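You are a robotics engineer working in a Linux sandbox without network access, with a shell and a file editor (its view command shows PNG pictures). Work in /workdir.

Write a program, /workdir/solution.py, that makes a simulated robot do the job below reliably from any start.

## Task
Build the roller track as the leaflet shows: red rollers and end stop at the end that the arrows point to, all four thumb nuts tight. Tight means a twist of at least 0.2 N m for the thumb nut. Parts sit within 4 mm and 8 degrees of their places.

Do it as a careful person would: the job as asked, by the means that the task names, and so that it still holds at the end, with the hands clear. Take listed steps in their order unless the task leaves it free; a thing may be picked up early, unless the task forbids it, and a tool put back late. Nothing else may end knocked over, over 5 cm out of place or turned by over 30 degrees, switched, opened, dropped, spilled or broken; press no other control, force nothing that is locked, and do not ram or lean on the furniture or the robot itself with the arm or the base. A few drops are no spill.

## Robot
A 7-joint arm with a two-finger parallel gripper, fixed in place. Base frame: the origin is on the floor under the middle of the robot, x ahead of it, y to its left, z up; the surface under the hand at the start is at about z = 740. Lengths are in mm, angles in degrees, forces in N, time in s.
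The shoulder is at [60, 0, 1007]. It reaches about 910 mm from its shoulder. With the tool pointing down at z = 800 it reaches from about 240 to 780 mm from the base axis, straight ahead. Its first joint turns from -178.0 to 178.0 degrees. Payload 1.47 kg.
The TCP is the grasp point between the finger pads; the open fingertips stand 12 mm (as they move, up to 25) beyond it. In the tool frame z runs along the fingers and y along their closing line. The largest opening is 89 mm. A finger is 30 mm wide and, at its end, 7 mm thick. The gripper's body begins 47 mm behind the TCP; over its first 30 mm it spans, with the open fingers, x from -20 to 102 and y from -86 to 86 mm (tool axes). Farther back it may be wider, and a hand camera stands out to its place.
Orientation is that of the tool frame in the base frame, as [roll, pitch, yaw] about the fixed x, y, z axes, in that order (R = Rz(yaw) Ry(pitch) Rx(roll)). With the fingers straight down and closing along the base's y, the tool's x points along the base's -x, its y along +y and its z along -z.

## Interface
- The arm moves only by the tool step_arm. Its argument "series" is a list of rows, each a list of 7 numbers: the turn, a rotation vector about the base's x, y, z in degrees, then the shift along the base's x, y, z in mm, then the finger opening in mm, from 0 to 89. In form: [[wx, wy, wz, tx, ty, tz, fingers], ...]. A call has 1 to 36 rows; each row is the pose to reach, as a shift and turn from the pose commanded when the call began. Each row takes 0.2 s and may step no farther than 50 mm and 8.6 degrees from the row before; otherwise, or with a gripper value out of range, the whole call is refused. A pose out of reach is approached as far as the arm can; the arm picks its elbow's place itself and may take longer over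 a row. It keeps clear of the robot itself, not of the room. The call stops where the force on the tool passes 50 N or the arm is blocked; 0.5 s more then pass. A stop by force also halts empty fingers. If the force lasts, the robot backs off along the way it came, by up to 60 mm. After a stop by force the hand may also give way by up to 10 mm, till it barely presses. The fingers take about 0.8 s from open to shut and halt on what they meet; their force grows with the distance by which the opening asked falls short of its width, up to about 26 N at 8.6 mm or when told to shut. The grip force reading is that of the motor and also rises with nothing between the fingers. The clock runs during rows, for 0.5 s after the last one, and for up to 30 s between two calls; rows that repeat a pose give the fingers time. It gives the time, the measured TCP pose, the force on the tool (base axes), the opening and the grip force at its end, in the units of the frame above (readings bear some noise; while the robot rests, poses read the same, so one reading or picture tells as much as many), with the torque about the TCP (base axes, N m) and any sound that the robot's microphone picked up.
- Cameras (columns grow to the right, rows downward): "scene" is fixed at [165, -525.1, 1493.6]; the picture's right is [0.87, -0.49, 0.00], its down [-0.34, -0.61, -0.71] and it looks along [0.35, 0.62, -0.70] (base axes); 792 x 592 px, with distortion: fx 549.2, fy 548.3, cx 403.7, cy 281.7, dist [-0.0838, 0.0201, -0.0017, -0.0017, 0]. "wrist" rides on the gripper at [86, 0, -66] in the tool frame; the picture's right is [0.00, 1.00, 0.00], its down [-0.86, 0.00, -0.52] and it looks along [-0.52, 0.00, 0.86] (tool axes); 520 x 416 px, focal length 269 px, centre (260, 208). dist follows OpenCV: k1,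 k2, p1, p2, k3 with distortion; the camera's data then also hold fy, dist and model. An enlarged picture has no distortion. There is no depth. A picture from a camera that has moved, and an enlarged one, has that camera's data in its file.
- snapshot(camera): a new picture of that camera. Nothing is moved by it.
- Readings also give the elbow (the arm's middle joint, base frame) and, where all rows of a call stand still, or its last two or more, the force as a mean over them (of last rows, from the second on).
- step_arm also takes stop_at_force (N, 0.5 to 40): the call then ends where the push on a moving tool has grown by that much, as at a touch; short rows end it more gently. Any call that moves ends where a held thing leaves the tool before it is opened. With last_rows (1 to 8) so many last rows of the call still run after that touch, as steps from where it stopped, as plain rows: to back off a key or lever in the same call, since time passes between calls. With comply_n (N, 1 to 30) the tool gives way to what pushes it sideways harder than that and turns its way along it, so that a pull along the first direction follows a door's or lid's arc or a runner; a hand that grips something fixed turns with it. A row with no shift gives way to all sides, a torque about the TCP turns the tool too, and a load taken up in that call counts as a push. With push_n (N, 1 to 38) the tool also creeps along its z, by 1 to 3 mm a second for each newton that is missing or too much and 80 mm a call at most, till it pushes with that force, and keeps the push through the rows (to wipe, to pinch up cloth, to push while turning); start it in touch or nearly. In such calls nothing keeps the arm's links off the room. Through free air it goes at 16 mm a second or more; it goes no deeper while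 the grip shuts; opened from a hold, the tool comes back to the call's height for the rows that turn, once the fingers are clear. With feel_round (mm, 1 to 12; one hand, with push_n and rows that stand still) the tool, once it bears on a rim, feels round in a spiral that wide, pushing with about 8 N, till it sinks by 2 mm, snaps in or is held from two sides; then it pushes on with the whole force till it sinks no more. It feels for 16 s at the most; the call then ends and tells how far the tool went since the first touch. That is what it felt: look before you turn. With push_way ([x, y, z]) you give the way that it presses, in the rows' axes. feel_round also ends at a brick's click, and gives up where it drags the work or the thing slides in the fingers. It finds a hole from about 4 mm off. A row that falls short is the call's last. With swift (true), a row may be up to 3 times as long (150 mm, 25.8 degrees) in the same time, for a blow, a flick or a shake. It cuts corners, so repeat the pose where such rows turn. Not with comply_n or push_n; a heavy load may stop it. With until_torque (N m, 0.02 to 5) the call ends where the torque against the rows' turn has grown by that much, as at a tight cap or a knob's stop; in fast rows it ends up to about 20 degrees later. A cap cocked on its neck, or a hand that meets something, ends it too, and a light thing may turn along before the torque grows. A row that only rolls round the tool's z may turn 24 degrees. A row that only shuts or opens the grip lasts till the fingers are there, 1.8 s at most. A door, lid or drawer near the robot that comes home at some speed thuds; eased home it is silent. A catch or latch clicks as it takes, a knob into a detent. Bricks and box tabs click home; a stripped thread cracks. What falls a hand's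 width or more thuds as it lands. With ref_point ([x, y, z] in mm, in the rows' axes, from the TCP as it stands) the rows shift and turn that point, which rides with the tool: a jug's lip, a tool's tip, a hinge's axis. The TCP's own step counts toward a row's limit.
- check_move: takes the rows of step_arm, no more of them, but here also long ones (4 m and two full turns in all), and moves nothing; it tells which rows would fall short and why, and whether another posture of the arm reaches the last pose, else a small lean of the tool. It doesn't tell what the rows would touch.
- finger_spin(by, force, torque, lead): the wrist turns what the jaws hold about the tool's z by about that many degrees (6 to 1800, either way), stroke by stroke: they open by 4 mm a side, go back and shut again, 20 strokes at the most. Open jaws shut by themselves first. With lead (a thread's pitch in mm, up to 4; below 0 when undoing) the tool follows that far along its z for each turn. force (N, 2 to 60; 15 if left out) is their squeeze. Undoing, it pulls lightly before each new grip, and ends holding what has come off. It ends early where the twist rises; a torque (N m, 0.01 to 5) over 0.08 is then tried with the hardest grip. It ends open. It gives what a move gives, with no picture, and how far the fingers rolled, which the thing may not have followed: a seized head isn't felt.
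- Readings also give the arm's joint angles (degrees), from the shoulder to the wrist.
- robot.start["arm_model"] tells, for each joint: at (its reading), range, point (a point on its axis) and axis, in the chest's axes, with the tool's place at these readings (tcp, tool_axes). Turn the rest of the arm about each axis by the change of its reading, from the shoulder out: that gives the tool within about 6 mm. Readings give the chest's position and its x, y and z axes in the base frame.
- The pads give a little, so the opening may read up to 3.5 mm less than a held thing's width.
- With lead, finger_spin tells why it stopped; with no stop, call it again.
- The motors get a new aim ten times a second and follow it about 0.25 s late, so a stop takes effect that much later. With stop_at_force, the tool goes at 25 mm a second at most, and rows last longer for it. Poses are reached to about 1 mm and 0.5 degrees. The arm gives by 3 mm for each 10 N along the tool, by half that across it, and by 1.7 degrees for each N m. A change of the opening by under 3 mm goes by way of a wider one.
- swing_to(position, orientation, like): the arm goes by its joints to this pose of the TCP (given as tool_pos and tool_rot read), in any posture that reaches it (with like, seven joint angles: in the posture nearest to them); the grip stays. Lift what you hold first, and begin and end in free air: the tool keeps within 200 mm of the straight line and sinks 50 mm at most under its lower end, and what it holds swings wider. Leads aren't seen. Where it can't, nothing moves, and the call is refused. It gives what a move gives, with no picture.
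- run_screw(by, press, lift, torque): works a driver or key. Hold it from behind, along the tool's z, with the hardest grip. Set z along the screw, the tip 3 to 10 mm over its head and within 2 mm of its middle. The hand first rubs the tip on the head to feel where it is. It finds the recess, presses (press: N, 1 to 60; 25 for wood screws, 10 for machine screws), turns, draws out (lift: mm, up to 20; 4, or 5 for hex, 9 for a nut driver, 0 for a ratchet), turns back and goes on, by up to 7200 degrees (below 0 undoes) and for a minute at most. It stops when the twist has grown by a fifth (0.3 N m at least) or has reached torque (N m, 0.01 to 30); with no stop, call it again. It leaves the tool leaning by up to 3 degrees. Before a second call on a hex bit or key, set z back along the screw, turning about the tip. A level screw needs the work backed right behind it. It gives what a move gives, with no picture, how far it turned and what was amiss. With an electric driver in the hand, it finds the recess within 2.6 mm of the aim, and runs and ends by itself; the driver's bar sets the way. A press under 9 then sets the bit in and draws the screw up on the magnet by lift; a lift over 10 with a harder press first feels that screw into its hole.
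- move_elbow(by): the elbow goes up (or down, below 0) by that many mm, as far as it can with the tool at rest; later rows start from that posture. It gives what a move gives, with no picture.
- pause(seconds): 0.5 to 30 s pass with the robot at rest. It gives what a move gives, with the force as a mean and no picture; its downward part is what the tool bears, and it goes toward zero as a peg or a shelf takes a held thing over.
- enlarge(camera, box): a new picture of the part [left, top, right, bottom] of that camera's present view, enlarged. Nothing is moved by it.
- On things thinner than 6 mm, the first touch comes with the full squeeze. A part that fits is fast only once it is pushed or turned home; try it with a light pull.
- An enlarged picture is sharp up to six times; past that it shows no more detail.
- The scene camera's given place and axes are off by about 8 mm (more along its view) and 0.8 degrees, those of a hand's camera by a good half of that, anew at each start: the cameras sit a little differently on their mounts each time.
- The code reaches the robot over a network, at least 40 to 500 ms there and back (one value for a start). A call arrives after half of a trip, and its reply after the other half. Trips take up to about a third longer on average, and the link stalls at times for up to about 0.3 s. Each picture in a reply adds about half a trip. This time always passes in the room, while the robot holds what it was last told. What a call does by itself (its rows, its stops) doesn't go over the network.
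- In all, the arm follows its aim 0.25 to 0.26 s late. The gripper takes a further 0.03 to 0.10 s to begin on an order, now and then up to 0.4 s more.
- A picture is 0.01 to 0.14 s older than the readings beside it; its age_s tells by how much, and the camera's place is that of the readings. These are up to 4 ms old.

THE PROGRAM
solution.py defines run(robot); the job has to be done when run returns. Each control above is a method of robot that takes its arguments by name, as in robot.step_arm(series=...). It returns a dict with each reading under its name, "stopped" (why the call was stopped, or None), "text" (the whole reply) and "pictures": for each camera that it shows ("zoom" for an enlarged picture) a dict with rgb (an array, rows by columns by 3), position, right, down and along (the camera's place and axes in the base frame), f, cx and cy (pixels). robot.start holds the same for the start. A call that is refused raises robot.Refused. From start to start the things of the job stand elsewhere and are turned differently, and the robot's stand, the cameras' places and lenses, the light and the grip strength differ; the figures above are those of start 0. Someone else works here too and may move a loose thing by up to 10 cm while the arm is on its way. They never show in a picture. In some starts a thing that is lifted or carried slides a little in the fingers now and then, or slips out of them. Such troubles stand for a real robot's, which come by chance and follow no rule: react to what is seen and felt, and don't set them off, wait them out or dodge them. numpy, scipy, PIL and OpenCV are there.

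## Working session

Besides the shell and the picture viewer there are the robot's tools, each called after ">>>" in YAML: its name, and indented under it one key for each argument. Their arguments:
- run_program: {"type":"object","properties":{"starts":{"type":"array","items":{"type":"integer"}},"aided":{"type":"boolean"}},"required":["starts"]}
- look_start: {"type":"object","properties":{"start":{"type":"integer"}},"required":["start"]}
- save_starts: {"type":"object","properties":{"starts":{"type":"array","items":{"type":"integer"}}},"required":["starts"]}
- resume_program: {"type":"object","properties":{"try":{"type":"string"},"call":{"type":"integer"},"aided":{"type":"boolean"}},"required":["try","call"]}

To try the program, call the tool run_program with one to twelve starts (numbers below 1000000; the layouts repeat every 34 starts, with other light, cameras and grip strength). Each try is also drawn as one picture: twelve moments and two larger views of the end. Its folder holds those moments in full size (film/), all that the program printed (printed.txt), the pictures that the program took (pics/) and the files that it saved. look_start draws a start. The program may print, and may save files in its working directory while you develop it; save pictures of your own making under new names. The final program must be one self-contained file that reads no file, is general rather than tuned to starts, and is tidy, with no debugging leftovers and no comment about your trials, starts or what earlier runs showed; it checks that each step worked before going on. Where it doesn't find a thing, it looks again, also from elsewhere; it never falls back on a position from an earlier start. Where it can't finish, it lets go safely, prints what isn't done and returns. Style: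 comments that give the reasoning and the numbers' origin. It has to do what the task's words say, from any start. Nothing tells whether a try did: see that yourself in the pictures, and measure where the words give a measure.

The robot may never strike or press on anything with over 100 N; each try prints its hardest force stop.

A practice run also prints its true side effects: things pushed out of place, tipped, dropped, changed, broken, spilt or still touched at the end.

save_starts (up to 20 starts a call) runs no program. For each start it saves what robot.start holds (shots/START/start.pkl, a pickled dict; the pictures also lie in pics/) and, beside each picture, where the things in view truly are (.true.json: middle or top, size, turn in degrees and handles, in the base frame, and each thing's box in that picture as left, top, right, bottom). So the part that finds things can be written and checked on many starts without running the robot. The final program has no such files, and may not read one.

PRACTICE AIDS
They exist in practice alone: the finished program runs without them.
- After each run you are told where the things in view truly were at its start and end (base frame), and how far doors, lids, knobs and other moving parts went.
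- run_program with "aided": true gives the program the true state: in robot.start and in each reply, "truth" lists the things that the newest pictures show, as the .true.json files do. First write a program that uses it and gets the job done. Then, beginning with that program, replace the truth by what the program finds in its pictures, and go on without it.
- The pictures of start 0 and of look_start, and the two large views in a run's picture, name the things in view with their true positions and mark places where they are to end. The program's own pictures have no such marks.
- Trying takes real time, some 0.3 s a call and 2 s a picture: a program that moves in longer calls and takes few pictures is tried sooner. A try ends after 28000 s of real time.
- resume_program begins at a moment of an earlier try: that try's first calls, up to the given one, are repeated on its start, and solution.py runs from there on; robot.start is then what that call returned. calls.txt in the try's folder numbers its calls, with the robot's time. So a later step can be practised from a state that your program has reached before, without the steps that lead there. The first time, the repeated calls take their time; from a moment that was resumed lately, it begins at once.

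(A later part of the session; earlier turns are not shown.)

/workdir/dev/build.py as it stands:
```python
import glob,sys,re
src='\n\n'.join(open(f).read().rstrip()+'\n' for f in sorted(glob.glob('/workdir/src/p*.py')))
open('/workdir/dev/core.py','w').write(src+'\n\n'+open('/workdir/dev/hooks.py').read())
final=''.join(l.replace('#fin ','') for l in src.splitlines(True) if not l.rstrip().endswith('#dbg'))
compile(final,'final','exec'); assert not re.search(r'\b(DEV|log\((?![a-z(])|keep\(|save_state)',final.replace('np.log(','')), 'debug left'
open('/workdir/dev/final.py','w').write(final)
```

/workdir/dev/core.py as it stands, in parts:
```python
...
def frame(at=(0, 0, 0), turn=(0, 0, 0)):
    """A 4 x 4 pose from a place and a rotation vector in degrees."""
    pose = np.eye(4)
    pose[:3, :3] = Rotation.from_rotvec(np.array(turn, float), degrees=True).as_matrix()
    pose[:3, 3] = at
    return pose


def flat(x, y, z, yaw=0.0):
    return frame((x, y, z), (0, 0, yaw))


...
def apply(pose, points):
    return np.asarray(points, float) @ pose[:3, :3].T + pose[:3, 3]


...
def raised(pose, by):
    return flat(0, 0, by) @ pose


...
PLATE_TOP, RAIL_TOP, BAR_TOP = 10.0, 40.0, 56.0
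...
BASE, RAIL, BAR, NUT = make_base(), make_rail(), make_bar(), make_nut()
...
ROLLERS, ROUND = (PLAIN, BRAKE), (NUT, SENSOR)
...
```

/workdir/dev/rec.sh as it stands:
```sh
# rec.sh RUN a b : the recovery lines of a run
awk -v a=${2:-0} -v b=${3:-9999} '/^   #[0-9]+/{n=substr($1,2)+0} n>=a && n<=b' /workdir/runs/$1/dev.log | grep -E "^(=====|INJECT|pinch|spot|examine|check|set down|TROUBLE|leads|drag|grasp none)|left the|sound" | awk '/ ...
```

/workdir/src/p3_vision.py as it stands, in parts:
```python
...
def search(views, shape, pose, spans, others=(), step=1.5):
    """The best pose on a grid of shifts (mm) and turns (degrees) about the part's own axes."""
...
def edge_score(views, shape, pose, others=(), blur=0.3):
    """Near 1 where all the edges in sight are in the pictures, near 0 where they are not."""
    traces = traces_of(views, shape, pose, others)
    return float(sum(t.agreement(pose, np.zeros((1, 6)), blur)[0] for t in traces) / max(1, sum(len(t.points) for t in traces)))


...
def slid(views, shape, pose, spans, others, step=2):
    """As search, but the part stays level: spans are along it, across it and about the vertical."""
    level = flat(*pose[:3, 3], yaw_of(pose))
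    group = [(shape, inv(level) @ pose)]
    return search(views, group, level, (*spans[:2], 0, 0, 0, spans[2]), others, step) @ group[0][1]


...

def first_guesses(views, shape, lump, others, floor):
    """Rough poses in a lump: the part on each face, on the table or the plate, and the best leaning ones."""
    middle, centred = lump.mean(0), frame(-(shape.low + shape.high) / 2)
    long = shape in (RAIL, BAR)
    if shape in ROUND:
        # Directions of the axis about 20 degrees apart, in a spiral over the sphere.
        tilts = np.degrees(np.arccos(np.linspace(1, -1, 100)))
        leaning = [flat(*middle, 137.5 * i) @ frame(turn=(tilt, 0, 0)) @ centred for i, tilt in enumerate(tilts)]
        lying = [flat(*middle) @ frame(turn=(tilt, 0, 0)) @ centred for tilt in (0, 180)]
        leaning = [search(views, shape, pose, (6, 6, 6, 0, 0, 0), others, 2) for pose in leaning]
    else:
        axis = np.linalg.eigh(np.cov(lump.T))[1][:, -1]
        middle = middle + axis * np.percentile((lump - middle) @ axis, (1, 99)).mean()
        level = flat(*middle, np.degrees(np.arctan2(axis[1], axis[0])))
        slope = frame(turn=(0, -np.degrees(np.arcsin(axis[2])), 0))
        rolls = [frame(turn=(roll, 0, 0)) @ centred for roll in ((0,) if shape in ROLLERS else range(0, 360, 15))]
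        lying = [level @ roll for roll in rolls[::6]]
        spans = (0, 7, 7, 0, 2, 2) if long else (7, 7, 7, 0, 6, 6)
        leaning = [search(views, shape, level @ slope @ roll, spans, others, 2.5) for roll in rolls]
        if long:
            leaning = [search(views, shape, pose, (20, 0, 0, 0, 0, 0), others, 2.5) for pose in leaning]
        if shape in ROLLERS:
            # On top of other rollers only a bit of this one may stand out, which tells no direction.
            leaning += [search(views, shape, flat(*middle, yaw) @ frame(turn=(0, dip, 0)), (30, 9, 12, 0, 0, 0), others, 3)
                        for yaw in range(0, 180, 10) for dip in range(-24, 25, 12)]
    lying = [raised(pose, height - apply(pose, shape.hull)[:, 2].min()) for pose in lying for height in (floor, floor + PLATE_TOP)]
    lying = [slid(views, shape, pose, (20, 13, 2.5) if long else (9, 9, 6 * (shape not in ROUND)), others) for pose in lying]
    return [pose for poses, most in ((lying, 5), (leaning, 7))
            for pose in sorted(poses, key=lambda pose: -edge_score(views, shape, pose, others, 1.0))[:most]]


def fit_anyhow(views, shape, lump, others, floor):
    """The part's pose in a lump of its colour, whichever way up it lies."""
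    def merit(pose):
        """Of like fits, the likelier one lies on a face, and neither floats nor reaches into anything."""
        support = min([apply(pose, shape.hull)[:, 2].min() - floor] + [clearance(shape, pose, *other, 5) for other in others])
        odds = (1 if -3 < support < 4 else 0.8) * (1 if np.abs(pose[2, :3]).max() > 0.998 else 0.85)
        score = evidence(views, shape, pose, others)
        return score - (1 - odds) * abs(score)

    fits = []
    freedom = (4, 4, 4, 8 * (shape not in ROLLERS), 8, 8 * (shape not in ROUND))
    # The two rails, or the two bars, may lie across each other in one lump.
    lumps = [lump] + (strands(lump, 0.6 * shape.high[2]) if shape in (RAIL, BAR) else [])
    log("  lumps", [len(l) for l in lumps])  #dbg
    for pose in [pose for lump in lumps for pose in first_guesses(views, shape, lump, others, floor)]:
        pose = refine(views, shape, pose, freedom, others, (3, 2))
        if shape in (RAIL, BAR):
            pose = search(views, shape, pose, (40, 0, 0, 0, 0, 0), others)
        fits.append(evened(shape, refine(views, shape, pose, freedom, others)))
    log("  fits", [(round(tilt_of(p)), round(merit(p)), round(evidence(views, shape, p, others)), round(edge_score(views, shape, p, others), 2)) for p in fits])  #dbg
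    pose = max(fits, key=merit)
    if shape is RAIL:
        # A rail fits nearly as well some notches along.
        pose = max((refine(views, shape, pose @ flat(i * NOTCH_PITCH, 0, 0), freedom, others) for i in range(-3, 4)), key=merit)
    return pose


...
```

```bash
cd /workdir; bash dev/rec.sh 032_start205 0 9999 150 | grep -v "^spot\|^set" | tail -n +12 | head -36; grep -h "^examine" runs/032_start*/dev.log | awk '{print $(NF-11), $(NF-10), $0}' | grep -v nothing | sed 's/.*examine//' | awk '{print}' | cut -c1-140 | head -30
```

```text
INJECT plain roller 0.58 [ 742.18 -134.46  852.77] in base [123.08  49.57 112.23] 263
TROUBLE stopped on the way 265
leads plain roller [[820.0, -108.0], [820.0, -115.0], [819.0, -87.0], [836.0, 433.0]]
examine plain roller [ 820.36 -107.94  765.  ] 4 3442 0.14 0.85 [ 837.64 -116.63  750.68] 1.64 [  2.6   0.4  -0.3 -17.1  90. ]
leads plain roller [[836.0, 433.0]]
examine plain roller [836.29 432.95 765.  ] 2 5479 0.14 0.64 [806.37 427.33 793.99] 0.13 [ 84.4 316.3  23.  -24.4  90. ]
leads plain roller []
leads plain roller [[422.0, -56.0], [422.0, -386.0], [433.0, 158.0]]
examine plain roller [422.48 -55.69 765.  ] 4 568 0.15 0.58 [422.77 -61.69 739.69] 1.43 [-287.2  -71.7  -31.3    6.4   90. ]
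leads plain roller [[422.0, -386.0], [433.0, 158.0]]
examine plain roller [ 422.46 -385.81  765.  ] 4 738 0.22 0.85 [ 422.84 -354.06  740.7 ] 1.00 [-369.2  -70.1  -18.3   -5.9   90. ]
leads plain roller [[433.0, 158.0]]
examine plain roller [433.36 158.38 765.  ] 4 483 0.17 0.58 [422.85 163.35 741.  ] 5.84 [-299.1   52.3  -30.     5.2   90. ]
leads plain roller []
leads plain roller []
TROUBLE no plain roller is to be found 366
leads plain roller [[820.0, -107.0], [820.0, -115.0], [820.0, -88.0], [836.0, 434.0]]
examine plain roller [ 819.99 -106.63  765.  ] 4 3365 0.22 0.88 [ 839.73 -116.64  751.78] 0.64 [  4.7   0.4   0.8 -13.   90. ]
leads plain roller [[836.0, 434.0]]
examine plain roller [836.36 434.07 765.  ] 2 6232 0.17 0.83 [789.75 439.64 813.63] 27.41 [ 67.7 327.6  42.6   2.6  90. ]
leads plain roller []
leads plain roller [[423.0, -53.0], [422.0, -385.0]]
examine plain roller [423.37 -53.13 765.  ] 4 463 0.16 0.58 [422.52 -59.68 740.31] 0.00 [-281.5  -35.7  -30.7    6.8   90. ]
leads plain roller [[422.0, -385.0]]
examine plain roller [ 421.78 -385.16  765.  ] 4 330 0.20 0.82 [ 423.54 -353.54  741.72] 0.94 [-280.5 -329.5  -29.3    7.3   90. ]
leads plain roller []
leads plain roller []
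TROUBLE no plain roller is to be found 437
leads plain roller [[820.0, -107.0], [820.0, -115.0], [819.0, -87.0], [835.0, 433.0]]
examine plain roller [ 819.91 -107.04  765.  ] 4 3327 0.17 0.88 [ 837.61 -116.53  751.81] 1.29 [  2.6   0.5   0.8 -15.6  90. ]
leads plain roller [[835.0, 433.0]]
examine plain roller [834.63 432.58 765.  ] 2 5830 0.16 0.90 [828.07 439.12 815.19] 21.23 [106.1 327.1  44.2   3.8  90. ]
leads plain roller []
leads plain roller [[423.0, -54.0], [423.0, -387.0], [435.0, 159.0]]
examine plain roller [423.07 -53.8  765.  ] 4 491 0.16 0.60 [422.68 -60.27 740.47] 0.30 [-281.3  -36.3  -30.5    7.    90. ]
leads plain roller [[423.0, -387.0], [435.0, 159.0]]
 plain roller [718.76  52.89 765.  ] 4 2611 0.57 1.00 [712.77  33.88 783.17] 0.22 [-0.2 -0.1  0.2 -0.3 90. ]
 red roller [ 710.93 -199.82  765.  ] 4 2138 0.62 1.00 [ 712.18 -199.69  762.7 ] 2.14 [ 0.2 -0.7  0.7  0.3 88. ]
 plain roller [ 820.36 -107.94  765.  ] 4 3442 0.14 0.85 [ 837.64 -116.63  750.68] 1.64 [  2.6   0.4  -0.3 -17.1  90. ]
 plain roller [836.29 432.95 765.  ] 2 5479 0.14 0.64 [806.37 427.33 793.99] 0.13 [ 84.4 316.3  23.  -24.4  90. ]
 plain roller [422.48 -55.69 765.  ] 4 568 0.15 0.58 [422.77 -61.69 739.69] 1.43 [-287.2  -71.7  -31.3    6.4   90. ]
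 plain roller [ 422.46 -385.81  765.  ] 4 738 0.22 0.85 [ 422.84 -354.06  740.7 ] 1.00 [-369.2  -70.1  -18.3   -5.9   90. ]
 plain roller [433.36 158.38 765.  ] 4 483 0.17 0.58 [422.85 163.35 741.  ] 5.84 [-299.1   52.3  -30.     5.2   90. ]
 plain roller [ 819.99 -106.63  765.  ] 4 3365 0.22 0.88 [ 839.73 -116.64  751.78] 0.64 [  4.7   0.4   0.8 -13.   90. ]
 plain roller [836.36 434.07 765.  ] 2 6232 0.17 0.83 [789.75 439.64 813.63] 27.41 [ 67.7 327.6  42.6   2.6  90. ]
 plain roller [423.37 -53.13 765.  ] 4 463 0.16 0.58 [422.52 -59.68 740.31] 0.00 [-281.5  -35.7  -30.7    6.8   90. ]
 plain roller [ 421.78 -385.16  765.  ] 4 330 0.20 0.82 [ 423.54 -353.54  741.72] 0.94 [-280.5 -329.5  -29.3    7.3   90. ]
 plain roller [ 819.91 -107.04  765.  ] 4 3327 0.17 0.88 [ 837.61 -116.53  751.81] 1.29 [  2.6   0.5   0.8 -15.6  90. ]
 plain roller [834.63 432.58 765.  ] 2 5830 0.16 0.90 [828.07 439.12 815.19] 21.23 [106.1 327.1  44.2   3.8  90. ]
 plain roller [423.07 -53.8  765.  ] 4 491 0.16 0.60 [422.68 -60.27 740.47] 0.30 [-281.3  -36.3  -30.5    7.    90. ]
 plain roller [ 423.41 -387.13  765.  ] 4 595 0.18 0.85 [ 422.46 -355.35  740.74] 0.04 [-281.5 -331.3  -30.3    7.2   90. ]
 plain roller [434.54 158.57 765.  ] 4 466 0.11 0.41 [431.36 150.18 759.14] 11.65 [-290.6   38.2  -11.9    9.6   90. ]
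 plain roller [ 820.17 -107.03  765.  ] 4 3330 0.17 0.88 [ 837.83 -116.88  751.45] 2.18 [  2.8   0.1   0.5 -15.7  90. ]
 plain roller [838.82 433.58 765.  ] 2 6140 0.16 0.83 [791.72 439.57 813.42] 28.94 [ 69.7 327.6  42.4   2.7  90. ]
 plain roller [421.92 -58.21 765.  ] 4 253 0.17 0.58 [422.76 -63.71 740.32] 0.32 [-281.2  -39.7  -30.7    7.    90. ]
 plain roller [433.23 157.1  765.  ] 4 451 0.10 0.45 [427.45 144.83 745.64] 9.37 [-294.6   32.8  -25.4   17.5   90. ]
 plain roller [ 422.32 -386.52  765.  ] 4 327 0.18 0.84 [ 423.65 -355.49  742.47] 0.98 [-280.3 -331.5  -28.5    7.4   90. ]
 plain roller [ 819.66 -106.58  765.  ] 4 3354 0.18 0.82 [ 830.93 -117.13  749.56] 2.24 [ -4.1  -0.1  -1.4 -11.4  90. ]
 plain roller [836.23 433.37 765.  ] 2 6465 0.17 0.74 [789.49 439.3  813.3 ] 28.58 [ 67.5 327.3  42.3   2.3  90. ]
 plain roller [423.48 -53.16 765.  ] 4 462 0.15 0.59 [422.61 -59.88 740.55] 0.22 [-281.4  -35.9  -30.5    7.    90. ]
 plain roller [ 422.41 -385.48  765.  ] 4 754 0.16 0.87 [ 418.55 -354.61  749.78] 1.73 [-285.5 -330.6  -21.2   10.    90. ]
 plain roller [ 820.   -115.48  765.  ] 4 3330 0.18 0.89 [ 840.62 -109.13  800.1 ] 71.24 [ 5.6  7.9 49.1 -3.8 90. ]
 plain roller [834.46 432.53 765.  ] 2 5662 0.14 0.64 [815.16 435.02 802.47] 0.24 [ 93.2 323.   31.5 -24.   90. ]
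 plain roller [824.16 -85.32 765.  ] 4 3269 0.26 0.93 [ 837.75 -116.75  750.7 ] 0.12 [ 2.7  0.3 -0.3 -9.9 90. ]
 plain roller [423.08 -54.06 765.  ] 4 526 0.16 0.61 [422.69 -59.5  740.55] 0.14 [-281.3  -35.5  -30.5    6.9   90. ]
 plain roller [ 421.5  -386.83  765.  ] 4 426 0.17 0.83 [ 423.59 -355.74  741.71] 0.36 [-280.4 -331.7  -29.3    7.2   90. ]
```

View /workdir/runs/032_start205/film.png

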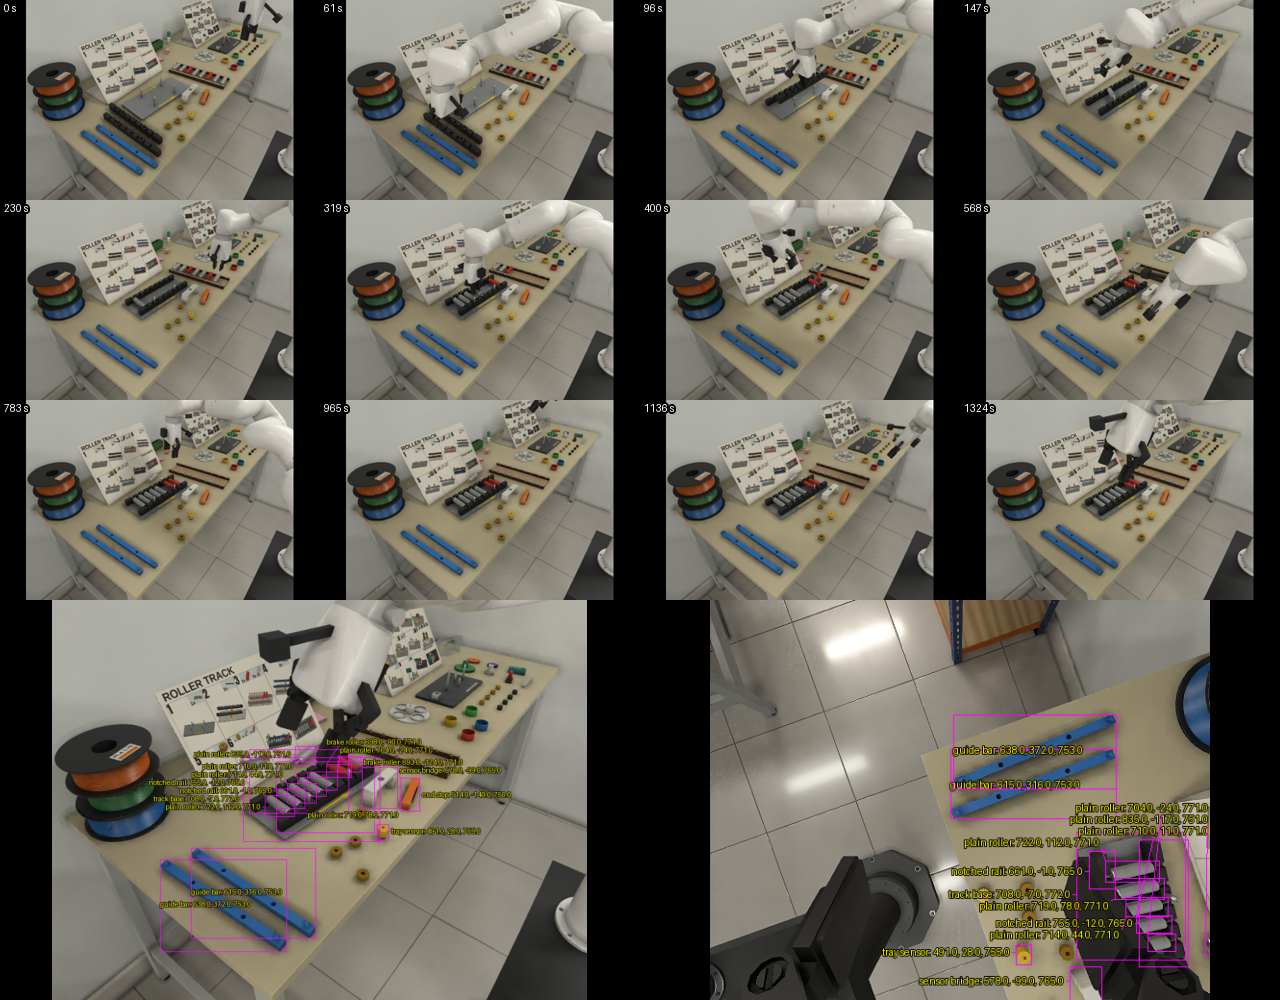

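```bash
cd /workdir && ls runs/032_start205/state_x*; N=$(ls runs/032_start205/state_x* | sed -n 3p | grep -o '[0-9]*\.pkl' | cut -c1-4); OMP_NUM_THREADS=1 python3 dev/exam.py 032_start205:$((10#$N)) | cut -c1-400
```

```text
runs/032_start205/state_x0089.pkl
runs/032_start205/state_x0228.pkl
runs/032_start205/state_x0286.pkl
runs/032_start205/state_x0292.pkl
runs/032_start205/state_x0310.pkl
runs/032_start205/state_x0322.pkl
runs/032_start205/state_x0334.pkl
runs/032_start205/state_x0386.pkl
runs/032_start205/state_x0392.pkl
runs/032_start205/state_x0410.pkl
runs/032_start205/state_x0422.pkl
runs/032_start205/state_x0456.pkl
runs/032_start205/state_x0462.pkl
runs/032_start205/state_x0480.pkl
runs/032_start205/state_x0492.pkl
runs/032_start205/state_x0504.pkl
runs/032_start205/state_x0538.pkl
runs/032_start205/state_x0544.pkl
runs/032_start205/state_x0562.pkl
runs/032_start205/state_x0574.pkl
runs/032_start205/state_x0586.pkl
runs/032_start205/state_x0620.pkl
runs/032_start205/state_x0626.pkl
runs/032_start205/state_x0644.pkl
runs/032_start205/state_x0656.pkl
runs/032_start205/state_x0690.pkl
runs/032_start205/state_x0696.pkl
runs/032_start205/state_x0714.pkl
runs/032_start205/state_x0726.pkl
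runs/032_start205/state_x0738.pkl
runs/032_start205/state_x0750.pkl
  lumps [3440]
  fits [(2, -116, -97, 0.16), (1, -101, -101, 0.15), (12, -159, -120, 0.13), (26, -131, -99, 0.15), (73, -130, -98, 0.14), (1, -133, -111, 0.13), (26, -154, -117, 0.13), (13, -168, -127, 0.11), (23, -172, -131, 0.1)]
032_start205 286 plain roller 3440 (0.15 0.86 1.00) [ 837.45 -116.7   750.98] tilt 0.97 [  2.4   0.3  -0.  -16.3  90. ] 7.3s
```

View /tmp/z.png

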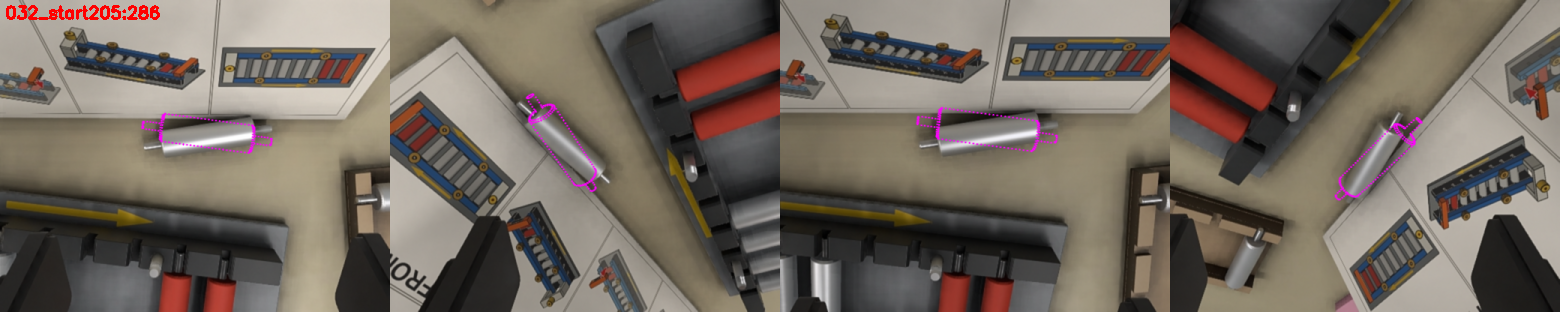

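```bash
cd /workdir && python3 - <<'E'
s=open('src/p3_vision.py').read()
i=s.index('def first_guesses'); j=s.index('def fit_anyhow')
new='''def first_guesses(views, shape, lump, others, floor):
    """Rough poses in a lump: the part on each face, on the table or the plate, and the best leaning ones."""
    middle, centred = lump.mean(0), frame(-(shape.low + shape.high) / 2)
    long = shape in (RAIL, BAR)
    if shape in ROUND:
        # Directions of the axis about 20 degrees apart, in a spiral over the sphere.
        tilts = np.degrees(np.arccos(np.linspace(1, -1, 100)))
        leaning = [flat(*middle, 137.5 * i) @ frame(turn=(tilt, 0, 0)) @ centred for i, tilt in enumerate(tilts)]
        leaning = [search(views, shape, pose, (6, 6, 6, 0, 0, 0), others, 2) for pose in leaning]
        lying, spans = [flat(*middle) @ frame(turn=(tilt, 0, 0)) @ centred for tilt in (0, 180)], (9, 9, 0)
    elif shape in ROLLERS:
        # On top of other rollers only a bit of this one may stand out, which tells no direction.
        lying, spans = [flat(*middle, yaw) for yaw in range(0, 180, 10)], (15, 15, 4)
        leaning = [search(views, shape, pose @ frame(turn=(0, dip, 0)), (30, 9, 15, 0, 0, 0), others, 3)
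                   for pose in lying for dip in range(-36, 37, 12)]
    else:
        # Seen mostly from above, a lump is smeared upward; so its direction is taken from the plan.
        way = np.linalg.eigh(np.cov(lump[:, :2].T))[1][:, -1]
        along = (lump - middle)[:, :2] @ way
        rise = np.polyfit(along, lump[:, 2], 1)[0]
        middle = middle + np.r_[way, rise] * np.percentile(along, (1, 99)).mean()
        level = flat(*middle, np.degrees(np.arctan2(way[1], way[0])))
        slope = frame(turn=(0, -np.degrees(np.arctan(rise)), 0))
        rolls = [frame(turn=(roll, 0, 0)) @ centred for roll in range(0, 360, 15)]
        leaning = [search(views, shape, level @ slope @ roll, (0, 7, 7, 0, 2, 2) if long else (7, 7, 7, 0, 6, 6), others, 2.5)
                   for roll in rolls]
        if long:
            leaning = [search(views, shape, pose, (20, 0, 0, 0, 0, 0), others, 2.5) for pose in leaning]
        lying, spans = [level @ roll for roll in rolls[::6]], (20, 13, 2.5) if long else (9, 9, 6)
    lying = [slid(views, shape, raised(pose, height - apply(pose, shape.hull)[:, 2].min()), spans, others)
             for pose in lying for height in (floor, floor + PLATE_TOP)]
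    return [pose for poses, most in ((lying, 5), (leaning, 7))
            for pose in sorted(poses, key=lambda pose: -edge_score(views, shape, pose, others, 1.0))[:most]]


'''
open('src/p3_vision.py','w').write(s[:i]+new+s[j:])
E
python3 dev/build.py; cat dev/exam_all.py; nproc
```

```text
import sys; sys.path.insert(0,'/workdir/dev')
from core import *
import core, glob, io, contextlib, multiprocessing as mp
def cases(run):
    c=None
    for f in sorted(glob.glob('/workdir/runs/%s/state_*.pkl'%run)):
        n=int(f[-8:-4])
        try: job,extra=load_state(f,None)
        except Exception as e: continue
        if c is None: c=calls('/workdir/runs/'+run)
        if extra is None:
            if not(run[:3]=='027' and n>30 and c[n][0]=='enlarge' and job.loose): continue
            part=job.loose.pop(); extra=part.shape, apply(part.pose,(part.shape.low+part.shape.high)/2)+(5,-5,5), 4
        shape,spot,k=extra[:3]
        idx=[i for i in range(n+1) if c[i][0]=='enlarge'][-k:]
        truth=sum([c[i-1][2].get('truth') or [] for i in idx],[])
        yield n,job,shape,spot,[View(c[i][2]['pictures']['zoom'],88.7,job.eyes) for i in idx],truth
def one(run):
    out=[]; seen=set()
    for n,job,shape,spot,views,truth in cases(run):
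        key=(shape.name,*(spot/25).round())
        if run[:3]!='027' and key in seen: continue
        seen.add(key); DEV['truth']=truth
        if len(out)>11: break
        others=job.things(); t=time.time()
        lump=cloud(views,shape,spot,TABLE,job.scenery(),job.over_table)
        if len(lump)<20: continue
        with contextlib.redirect_stdout(io.StringIO()) as b: pose=fit_anyhow(views,shape,lump,others,TABLE)
        e,c,_=judge(views,shape,pose,others); err=error(shape,pose); ok=convincing(shape,e,c)
        good=np.abs(err[:2]).max()<3.5 and (abs(tilt_of(pose)-err[-1])<5 or shape in ROLLERS)
        tag='ok' if ok and good else 'nan' if np.isnan(err[0]) else 'WRONG' if ok else 'rejected' if not good else 'MISSED'
        out.append('%s %s:%d %s %d e%.2f c%.2f tilt %.0f err %s %.0fs'%(tag,run,n,shape.name,len(lump),e,c,tilt_of(pose),err,time.time()-t)+('\n      '+b.getvalue().strip() if tag in('WRONG','MISSED') else ''))
    return out
if __name__=='__main__':
    runs=[d.split('/')[-1] for a in sys.argv[1:] for d in sorted(glob.glob('/workdir/runs/%s*'%a))]
    with mp.Pool(2) as p:
        for out in p.imap(one,runs):
            for l in out: print(l,flush=True)
2
```

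```bash
cd /workdir && ls && wc -l src/*.py && cat dev/build.py && cat dev/mk.py
```

```text
dev
pics
runs
shots
solution.py
src
src_v3
start0
   115 src/p1_geom.py
   304 src/p2_shapes.py
   475 src/p3_vision.py
    91 src/p4_arm.py
   343 src/p5_bench.py
   218 src/p6_right.py
   528 src/p7_job.py
  2074 total
import glob,sys,re
src='\n\n'.join(open(f).read().rstrip()+'\n' for f in sorted(glob.glob('/workdir/src/p*.py')))
open('/workdir/dev/core.py','w').write(src+'\n\n'+open('/workdir/dev/hooks.py').read())
final=''.join(l.replace('#fin ','') for l in src.splitlines(True) if not l.rstrip().endswith('#dbg'))
compile(final,'final','exec'); assert not re.search(r'\b(DEV|log\((?![a-z(])|keep\(|save_state)',final.replace('np.log(','')), 'debug left'
open('/workdir/dev/final.py','w').write(final)
# mk.py [cap] : self-contained, logging solution.py
import sys,subprocess
subprocess.check_call(['python3','/workdir/dev/build.py'])
s=open('/workdir/dev/core.py').read()
s+="""
_run = run
DEV['cap'] = %d
def run(robot):
    import traceback
    try:
        _run(Recorder(robot))
    except Exception as e:
        log(traceback.format_exc()); print('crashed', traceback.format_exc()[-600:])
""" % (int(sys.argv[1]) if len(sys.argv)>1 else 900)
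open('/workdir/solution.py','w').write(s)
```

```bash
cd /workdir && cat src/p1_geom.py src/p2_shapes.py
```

```text
import collections
import contextlib
import functools
import itertools
import time

import cv2
import numpy as np
from scipy import ndimage
from scipy.optimize import least_squares
from scipy.spatial import ConvexHull
from scipy.spatial.transform import Rotation


def frame(at=(0, 0, 0), turn=(0, 0, 0)):
    """A 4 x 4 pose from a place and a rotation vector in degrees."""
    pose = np.eye(4)
    pose[:3, :3] = Rotation.from_rotvec(np.array(turn, float), degrees=True).as_matrix()
    pose[:3, 3] = at
    return pose


def flat(x, y, z, yaw=0.0):
    return frame((x, y, z), (0, 0, yaw))


def inv(pose):
    return np.linalg.inv(pose)


def apply(pose, points):
    return np.asarray(points, float) @ pose[:3, :3].T + pose[:3, 3]


def turn_of(pose):
    return Rotation.from_matrix(pose[:3, :3]).as_rotvec(degrees=True)


def yaw_of(pose):
    return np.degrees(np.arctan2(pose[1, 0], pose[0, 0]))


def tilt_of(pose):
    return np.degrees(np.arccos(np.clip(pose[2, 2], -1, 1)))


def raised(pose, by):
    return flat(0, 0, by) @ pose


def gap(a, b):
    """Distance (mm) and angle (degrees) between two poses."""
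    return np.linalg.norm(a[:3, 3] - b[:3, 3]), np.linalg.norm(turn_of(inv(a) @ b))


DOWN = frame(turn=(180, 0, 0))
MOUNT = frame((86.3, 0, -66.35), (0, -31.15, 0)) @ frame(turn=(0, 0, 90))


class Kinematics:
    def __init__(self, start):
        model = start["arm_model"]
        chest = np.eye(4)
        chest[:3, :3] = np.array(start["chest axes"]).T
        chest[:3, 3] = start["chest position"]
        self.at = np.array(model["at"])
        self.range = np.array(model["range"])
        self.points = apply(chest, model["point"])
        axes = np.array(model["axis"]) @ chest[:3, :3].T
        self.axes = axes / np.linalg.norm(axes, axis=1)[:, None]
        self.tool = np.eye(4)
        self.tool[:3, :3] = Rotation.from_matrix(chest[:3, :3] @ np.array(model["tool_axes"]).T).as_matrix()
        self.tool[:3, 3] = apply(chest, model["tcp"])
        self.shoulder = self.points[1]

    def forward(self, joints):
        turns = Rotation.from_rotvec(self.axes * (joints - self.at)[:, None], degrees=True).as_matrix()
        R, t = np.eye(3), np.zeros(3)
        axes, points = np.empty((7, 3)), np.empty((7, 3))
        for i, (turn, point) in enumerate(zip(turns, self.points)):
            axes[i], points[i] = R @ self.axes[i], R @ point + t
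            R = R @ turn
            t = points[i] - R @ point
        pose = np.eye(4)
        pose[:3, :3], pose[:3, 3] = R @ self.tool[:3, :3], R @ self.tool[:3, 3] + t
        return pose, axes, points

    def way(self, a, b, step):
        """Tool poses from one posture to another, the joints turning by at most so many degrees."""
        return [self.forward(joints)[0] for joints in np.linspace(a, b, int(np.abs(b - a).max() / step) + 2)]

    def posture(self, pose, stretch=42.0):
        x, y = pose[:2, 3] - self.shoulder[:2]
        bearing = np.degrees(np.arctan2(y, x))
        joints = np.array([bearing, 15, 0, 95, 0, 70, (bearing - yaw_of(pose) + 180) % 360 - 180])
        used = [0, 1, 3, 4, 5, 6]
        for _ in range(40):
            now, axes, points = self.forward(joints)
            error = np.r_[pose[:3, 3] - now[:3, 3], 200 * np.radians(turn_of(pose @ inv(now)))]
            if np.abs(error).max() < 0.2:
                joints[6] = (joints[6] + 180) % 360 - 180
                inside = (joints > self.range[:, 0] + 12) & (joints < self.range[:, 1] - 12)
                return joints if inside.all() and joints[3] >= stretch else None
            J = np.c_[np.cross(axes, now[:3, 3] - points), 200 * axes].T[:, used]
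            step = np.degrees(np.linalg.solve(J.T @ J + 25 * np.eye(6), J.T @ error))
            joints[used] += step * min(1, 25 / np.abs(step).max())
            if joints[3] < stretch - 14:
                return None
        return None


def aimed(point, yaw, distance, slant):
    """Tool pose whose camera looks at a point, slant degrees off the vertical."""
    camera = flat(*point, yaw) @ frame(turn=(0, slant - 31.15, 0)) @ DOWN @ frame(turn=turn_of(MOUNT)) @ frame((0, 0, -distance))
    return camera @ inv(MOUNT)
class Shape:
    """A part as the camera and the planner need it, in the part's own frame.

    Edge samples (point, tangent, tube radius) are fitted to pictures. Blocks and rods hide
    edges and are obstacles. Core points lie inside the part and must show its colour.
    """

    def __init__(self, name, colour):
        self.name, self.colour = name, colour
        self.edges = np.zeros((0, 7))
        self.blocks, self.rods = [], []

    def line(self, a, b, radius=0.0, spacing=4.0):
        a, b = np.array(a, float), np.array(b, float)
        length = np.linalg.norm(b - a)
        count = max(2, round(length / spacing))
        rows = [[*(a + (b - a) * (i + 1) / (count + 1)), *(b - a) / length, radius] for i in range(count)]
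        self.edges = np.vstack([self.edges, rows])

    def outline(self, x0, x1, y0, y1, z, spacing=4.0):
        corners = [(x0, y0, z), (x1, y0, z), (x1, y1, z), (x0, y1, z)]
        for i in range(4):
            self.line(corners[i - 1], corners[i], spacing=spacing)

    def ring(self, centre, radius, axis=2, count=24):
        u, v = np.eye(3)[(axis + 1) % 3], np.eye(3)[(axis + 2) % 3]
        t = np.arange(count)[:, None] * 2 * np.pi / count
        points = np.array(centre) + radius * (np.cos(t) * u + np.sin(t) * v)
        self.edges = np.vstack([self.edges, np.c_[points, np.cos(t) * v - np.sin(t) * u, np.zeros(count)]])

    def rod(self, a, b, radius, spacing=3.0):
        self.rods.append((np.array(a, float), np.array(b, float), radius))
        for side in (-1, 1):
            self.line(a, b, side * radius, spacing)

    def block(self, low, high, top=True, bottom=True, uprights=True, spacing=4.0):
        self.blocks.append((np.array(low, float), np.array(high, float)))
        for z, wanted in ((high[2], top), (low[2], bottom)):
            if wanted:
                self.outline(low[0], high[0], low[1], high[1], z, spacing)
        if uprights:
            for x in (low[0], high[0]):
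                for y in (low[1], high[1]):
                    self.line((x, y, low[2]), (x, y, high[2]))

    def finish(self, core=()):
        self.core = np.array(core, float)
        self.pieces = [box_edges(low, high) for low, high in self.blocks]
        for a, b, radius in self.rods:
            rim = np.roll(disc(radius, 0), np.abs(b - a).argmax() + 1, axis=1)
            self.pieces.append(np.vstack([rim + centre for centre in np.linspace(a, b, int(np.linalg.norm(b - a) / 14) + 3)]))
        self.hull = np.vstack(self.pieces)
        self.low, self.high = self.hull.min(0), self.hull.max(0)
        self.corners = grid(*zip(self.low, self.high))
        return self

    def contour(self, eye):
        """The edge points; a rod's two side lines depend on where it is seen from."""
        points, tangents, radii = self.edges[:, :3], self.edges[:, 3:6], self.edges[:, 6:]
        side = np.cross(tangents, points - eye)
        return points + radii * side / (np.linalg.norm(side, axis=1, keepdims=True) + 1e-9)

    def hides(self, points, eye, grow):
        """Which points lie behind this shape, grown by so many mm, as seen from the eye."""
        rays = eye - points
        hidden = np.zeros(len(points), bool)
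        with np.errstate(all="ignore"):
            for low, high in self.blocks:
                a, b = (low - grow - points) / rays, (high + grow - points) / rays
                hidden |= np.minimum(a, b).max(1).clip(0) < np.maximum(a, b).min(1).clip(max=1)
            for a, b, radius in self.rods:
                length = np.linalg.norm(b - a)
                axis = (b - a) / length
                start, speed = (points - a) @ axis, rays @ axis
                q, d = points - a - start[:, None] * axis, rays - speed[:, None] * axis
                dd, qd = (d * d).sum(1), (q * d).sum(1)
                root = np.sqrt(qd * qd - dd * ((q * q).sum(1) - (radius + grow) ** 2))
                t0, t1 = (-grow - start) / speed, (length + grow - start) / speed
                enter = np.maximum((-qd - root) / dd, np.minimum(t0, t1))
                leave = np.minimum((-qd + root) / dd, np.maximum(t0, t1))
                hidden |= enter.clip(0) < leave.clip(max=1)
        return hidden

    def distance(self, points):
        """Distances of these points from the shape, below zero inside it."""
        beyond = [np.maximum(low - points, points - high) for low, high in self.blocks]
        for a, b, radius in self.rods:
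            out = np.abs(points - (a + b) / 2)
            along = out @ (a != b) - np.linalg.norm(b - a) / 2
            beyond.append(np.c_[along, np.linalg.norm(out * (a == b), axis=1) - radius])
        return np.min([np.linalg.norm(out.clip(0), axis=1) + out.max(1).clip(max=0) for out in beyond], 0)


def clearance(a, a_pose, b, b_pose, enough):
    """Distance between two shapes, but no more than enough."""
    least = enough
    for one, other, pose in ((a, b, inv(a_pose) @ b_pose), (b, a, inv(b_pose) @ a_pose)):
        corners = apply(pose, other.corners)
        if (corners.min(0) > one.high + enough).any() or (corners.max(0) < one.low - enough).any():
            return enough
        points = apply(pose, other.hull)
        points = points[((points > one.low - enough) & (points < one.high + enough)).all(1)]
        if len(points):
            least = min(least, one.distance(points).min())
    return least


def grid(xs, ys, zs):
    return np.stack(np.meshgrid(xs, ys, zs, indexing="ij"), -1).reshape(-1, 3).astype(float)


def box_edges(low, high, spacing=10.0):
    """Points along the twelve edges of a box."""
    ends = [(a, b) for a, b in zip(low, high)]
    lines = [np.linspace(a, b, int((b - a) / spacing) + 2) for a, b in ends]
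    return np.vstack([grid(*[lines[j] if j == i else ends[j] for j in range(3)]) for i in range(3)])


def disc(radius, z):
    t = np.radians(np.arange(0, 360, 20))
    return np.c_[radius * np.cos(t), radius * np.sin(t), np.full(len(t), z)]


STUD_X, STUD_Y, STUD_TOP = 68.0, 47.0, 65.0
PLATE_TOP, RAIL_TOP, BAR_TOP = 10.0, 40.0, 56.0
NOTCH_PITCH, AXLE_HEIGHT, PEG_X = 34.0, 31.0, 148.0


def make_base():
    shape = Shape("track base", "grey")
    shape.block((-169.2, -74.4, 0), (169.2, 74.4, PLATE_TOP), bottom=False, uprights=False, spacing=6)
    for y in (-65.5, 65.5):
        shape.line((-60, y - 3, PLATE_TOP), (-60, y + 3, PLATE_TOP))
        for side in (-1, 1):
            shape.line((-60, y + 3 * side, PLATE_TOP), (30, y + 3 * side, PLATE_TOP))
            shape.line((30, y + 7.5 * side, PLATE_TOP), (60.7, y, PLATE_TOP))
            shape.line((30, y + 7.5 * side, PLATE_TOP), (30, y + 3 * side, PLATE_TOP))
            stud = (side * STUD_X, np.sign(y) * STUD_Y)
            shape.rod((*stud, PLATE_TOP), (*stud, STUD_TOP - 1), 4)
            shape.ring((*stud, STUD_TOP), 2.9, count=10)
    return shape.finish(grid(np.arange(-160, 161, 10), np.arange(-55, 56, 11), [PLATE_TOP]))


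def make_studs():
    shape = Shape("studs", "grey")
    for x, y in itertools.product((-STUD_X, STUD_X), (-STUD_Y, STUD_Y)):
        shape.rod((x, y, PLATE_TOP), (x, y, STUD_TOP), 4)
    return shape.finish()


def make_arrows():
    shape = Shape("arrows", "yellow")
    for y in (-65.5, 65.5):
        shape.blocks.append((np.array([-60, y - 3, PLATE_TOP - 1]), np.array([30, y + 3, PLATE_TOP])))
        shape.blocks.append((np.array([30, y - 7.5, PLATE_TOP - 1]), np.array([61, y + 7.5, PLATE_TOP])))
    return shape.finish()


def make_rail():
    shape = Shape("notched rail", "black")
    shape.block((-159.8, -8.9, 0), (159.8, 8.9, 18), top=False, uprights=False, spacing=6)
    cuts = [-159.8] + [(i - 3.5) * NOTCH_PITCH + side * 5 for i in range(8) for side in (-1, 1)] + [159.8]
    for x0, x1 in zip(cuts[::2], cuts[1::2]):
        shape.block((x0, -8.9, 0), (x1, 8.9, 29.8), bottom=False, uprights=False)
    for side in (-1, 1):
        for z in (0, 29.8):
            shape.ring((side * STUD_X, 0, z), 4.8)
        for y in (-8.9, 8.9):
            shape.line((side * 159.8, y, 0), (side * 159.8, y, 30))
    return shape.finish(grid(np.arange(-155, 156, 5), [-4, 4], [14]))


def make_bar():
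    shape = Shape("guide bar", "blue")
    shape.block((-159.8, -8.75, 0), (159.8, 8.75, 15.9), spacing=5)
    for side in (-1, 1):
        for z in (0, 15.9):
            shape.ring((side * STUD_X, 0, z), 4.6)
        shape.rod((side * PEG_X, 0, 16), (side * PEG_X, 0, 26), 3.9, 2)
    return shape.finish(grid(np.arange(-155, 156, 5), [-4, 4], [8]))


def make_roller(name, colour):
    shape = Shape(name, colour)
    shape.rod((-34.7, 0, 0), (34.7, 0, 0), 11)
    for side in (-1, 1):
        shape.ring((side * 34.7, 0, 0), 11, axis=0, count=32)
        shape.ring((side * 36, 0, 0), 9.7, axis=0, count=32)
        shape.rod((side * 36, 0, 0), (side * 50.5, 0, 0), 3)
        shape.ring((side * 51, 0, 0), 2.6, axis=0, count=12)
    return shape.finish(grid(np.arange(-30, 31, 5), [-5, 0, 5], [0]))


def make_nut():
    shape = Shape("thumb nut", "brass")
    shape.rod((0, 0, 6), (0, 0, 15.9), 12.7, 2)
    shape.rod((0, 0, 0), (0, 0, 6), 8)
    shape.ring((0, 0, 15.9), 12.7, count=36)
    shape.ring((0, 0, 6), 12.7, count=36)
    shape.ring((0, 0, 15.9), 4.2, count=36)
    shape.ring((0, 0, 0), 7.9, count=24)
    shape.ring((0, 0, 0), 4.2, count=24)
    return shape.finish(disc(8.5, 13))


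def make_sensor():
    shape = Shape("tray sensor", "yellow")
    shape.rod((0, 0, 10.3), (0, 0, 29.4), 11.9, 2)
    shape.rod((0, 0, 0), (0, 0, 10), 7.8)
    shape.ring((0, 0, 29.3), 11.7, count=24)
    shape.ring((0, 0, 10.6), 11.7, count=36)
    shape.ring((0, 0, 30), 3.1, count=20)
    shape.ring((0, 0, 0.5), 7.7, count=24)
    return shape.finish(disc(9.5, 20))


def make_stop():
    shape = Shape("end stop", "orange")
    shape.block((-55.7, -9.8, 0), (55.7, 9.8, 19.7), spacing=3)
    for side in (-1, 1):
        shape.ring((side * STUD_Y, 0, 0), 5)
        # The rubber pads.
        for z in (3, 17):
            shape.line((-28, side * 11.9, z), (28, side * 11.9, z), spacing=3)
        for x in (-28, 28):
            shape.line((x, side * 11.9, 3), (x, side * 11.9, 17), spacing=3)
    shape.blocks.append((np.array([-28.0, -12, 3]), np.array([28.0, 12, 17])))
    return shape.finish(grid(np.arange(-50, 51, 5), [-5, 0, 5], [16]))


def make_bridge():
    shape = Shape("sensor bridge", "white")
    shape.block((-55.8, -13.8, 40), (55.8, 13.8, 49.7), bottom=False, spacing=3)
    shape.ring((0, 0, 49.7), 8.6, count=32)
    for side in (-1, 1):
        shape.line((-38, side * 13.8, 40), (38, side * 13.8, 40))
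        x0, x1 = sorted((side * 38.2, side * 55.8))
        shape.block((x0, -13.8, 0), (x1, 13.8, 40), top=False)
        shape.ring((side * STUD_Y, 0, 0), 5)
    core = grid(np.arange(-50, 51, 5), [-8, 0, 8], [48])
    return shape.finish(core[np.abs(core[:, 0]) > 12])


def make_leaflet():
    """An A3 sheet that leans back by 30 degrees; x runs along its foot, y away from the reader."""
    shape = Shape("leaflet", "paper")
    lean = np.tan(np.radians(30))
    shape.line((-210, 0, 0), (210, 0, 0), spacing=6)
    for x in (-210, 210):
        shape.line((x, 0, 0), (x, 120 * lean, 120))
    for z in range(0, 260, 20):
        shape.blocks.append((np.array([-210, z * lean + 3, z]), np.array([210, 190, z + 20.0])))
    return shape.finish([(x, z * lean, z) for x in range(-200, 201, 8) for z in (8, 14, 20, 26)])


def make_spools():
    """The stack of spools beside the leaflet's left edge, in the leaflet's frame, with room to spare."""
    shape = Shape("spools", "black")
    shape.block((-460, 30, 0), (-210, 280, 210))
    return shape.finish()


def make_rack():
    """The tray in which the rollers come: a thin floor, and two walls that carry their axles."""
    shape = Shape("roller rack", "black")
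    shape.block((-168, -51, 0), (168, 51, 2))
    for y in (-51, 39):
        shape.block((-168, y, 0), (168, y + 12, 24.5))
    return shape.finish()


BASE, RAIL, BAR, NUT = make_base(), make_rail(), make_bar(), make_nut()
PLAIN, BRAKE = make_roller("plain roller", "steel"), make_roller("red roller", "red")
SENSOR, STOP, BRIDGE = make_sensor(), make_stop(), make_bridge()
STUDS, ARROWS = make_studs(), make_arrows()
LEAFLET, SPOOLS, RACK = make_leaflet(), make_spools(), make_rack()
ROLLERS, ROUND = (PLAIN, BRAKE), (NUT, SENSOR)


def fingertip(opening):
    """How far the fingertips stand beyond the TCP; they swing on links."""
    return np.interp(opening, (0, 20, 30, 40, 60, 75, 89), (24.5, 25.2, 24.9, 24.0, 21.2, 17.5, 12.3))


def hand_boxes(opening):
    """Finger, its rib and its links, for each side, in the tool frame."""
    inner, tip = opening / 2, fingertip(opening)
    one = np.array([[(-15, inner, tip - 42), (15, inner + 7, tip)],
                    [(-10, inner + 7, tip - 42), (10, inner + 13, tip - 19)],
                    [(-18, inner - 1, tip - 60), (18, inner + 22, tip - 40)],
                    [(-20, inner - 3, -80), (20, inner + 45, tip - 60)]])
    return np.vstack([one, np.sort(one * (1, -1, 1), axis=1)])


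@functools.lru_cache(maxsize=None)
def hand(opening):
    """Fingers, body, camera and wrist, in the tool frame."""
    shape = Shape("hand", "black")
    shape.blocks = list(hand_boxes(opening))
    for low, high in (((-22, -54, -80), (22, 54, -47)), ((-42, -56, -150), (42, 56, -77)),
                      ((60, -24, -115), (122, 24, -47)), ((0, -24, -135), (110, 24, -77)),
                      ((-60, -60, -290), (60, 60, -150))):
        shape.block(low, high, top=False, bottom=False, uprights=False)
    return shape.finish()
```

```bash
cd /workdir && (OMP_NUM_THREADS=1 timeout 500 python3 dev/exam.py 032_start205:286 030_start171:52 2>&1 | tail -30)
```

```text
  lumps [3440]
  fits [(0, 89, 89, 0.43), (0, 9, 9, 0.31), (0, -31, -31, 0.25), (0, -66, -55, 0.22), (3, -92, -76, 0.19), (24, -53, -46, 0.23), (13, -80, -60, 0.21), (13, -20, -18, 0.27), (24, -99, -86, 0.18), (36, -70, -61, 0.21), (24, -76, -66, 0.2), (22, -76, -66, 0.2)]
032_start205 286 plain roller 3440 (0.43 1.00 1.00) [ 833.95 -116.97  751.4 ] tilt 0.20 [-1.1  0.   0.4 -0.2 90. ] 12.4s
  lumps [21117, 648, 578]
  fits [(1, -123, -123, 0.19), (91, -181, -151, 0.16), (179, -121, -121, 0.17), (89, -158, -158, 0.16), (179, -181, -151, 0.14), (121, -161, -140, 0.17), (111, -169, -128, 0.18), (105, -205, -156, 0.15), (149, -150, -113, 0.18), (2, -227, -189, 0.14), (119, -212, -161, 0.14), (14, -136, -103, 0.21), (0, 340, 340, 0.58), (179, 257, 257, 0.58), (93, 52, 65, 0.36), (89, 58, 73, 0.37), (94, -85, -74, 0.23), (0, 340, 340, 0.58), (179, 257, 257, 0.58), (6, 225, 265, 0.52), (9, 174, 204, 0.47), (92, 52, 66, 0.36), (169, 94, 110, 0.42), (31, 34, 40, 0.33), (89, 114, 114, 0.4), (179, 65, 65, 0.37), (89, 51, 64, 0.36), (91, 26, 26, 0.32), (1, 23, 23, 0.32), (180, 324, 405, 0.73), (0, 478, 598, 0.8), (1,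 431, 539, 0.8), (1, 479, 598, 0.8), (16, 183, 269, 0.52), (89, 136, 170, 0.45), (20, 140, 205, 0.47)]
030_start171 52 notched rail 21117 (0.80 0.98 1.00) [672.54 214.11 769.97] tilt 0.46 [-0.5 -0.  -0.1  0.7  0. ] 19.9s
```

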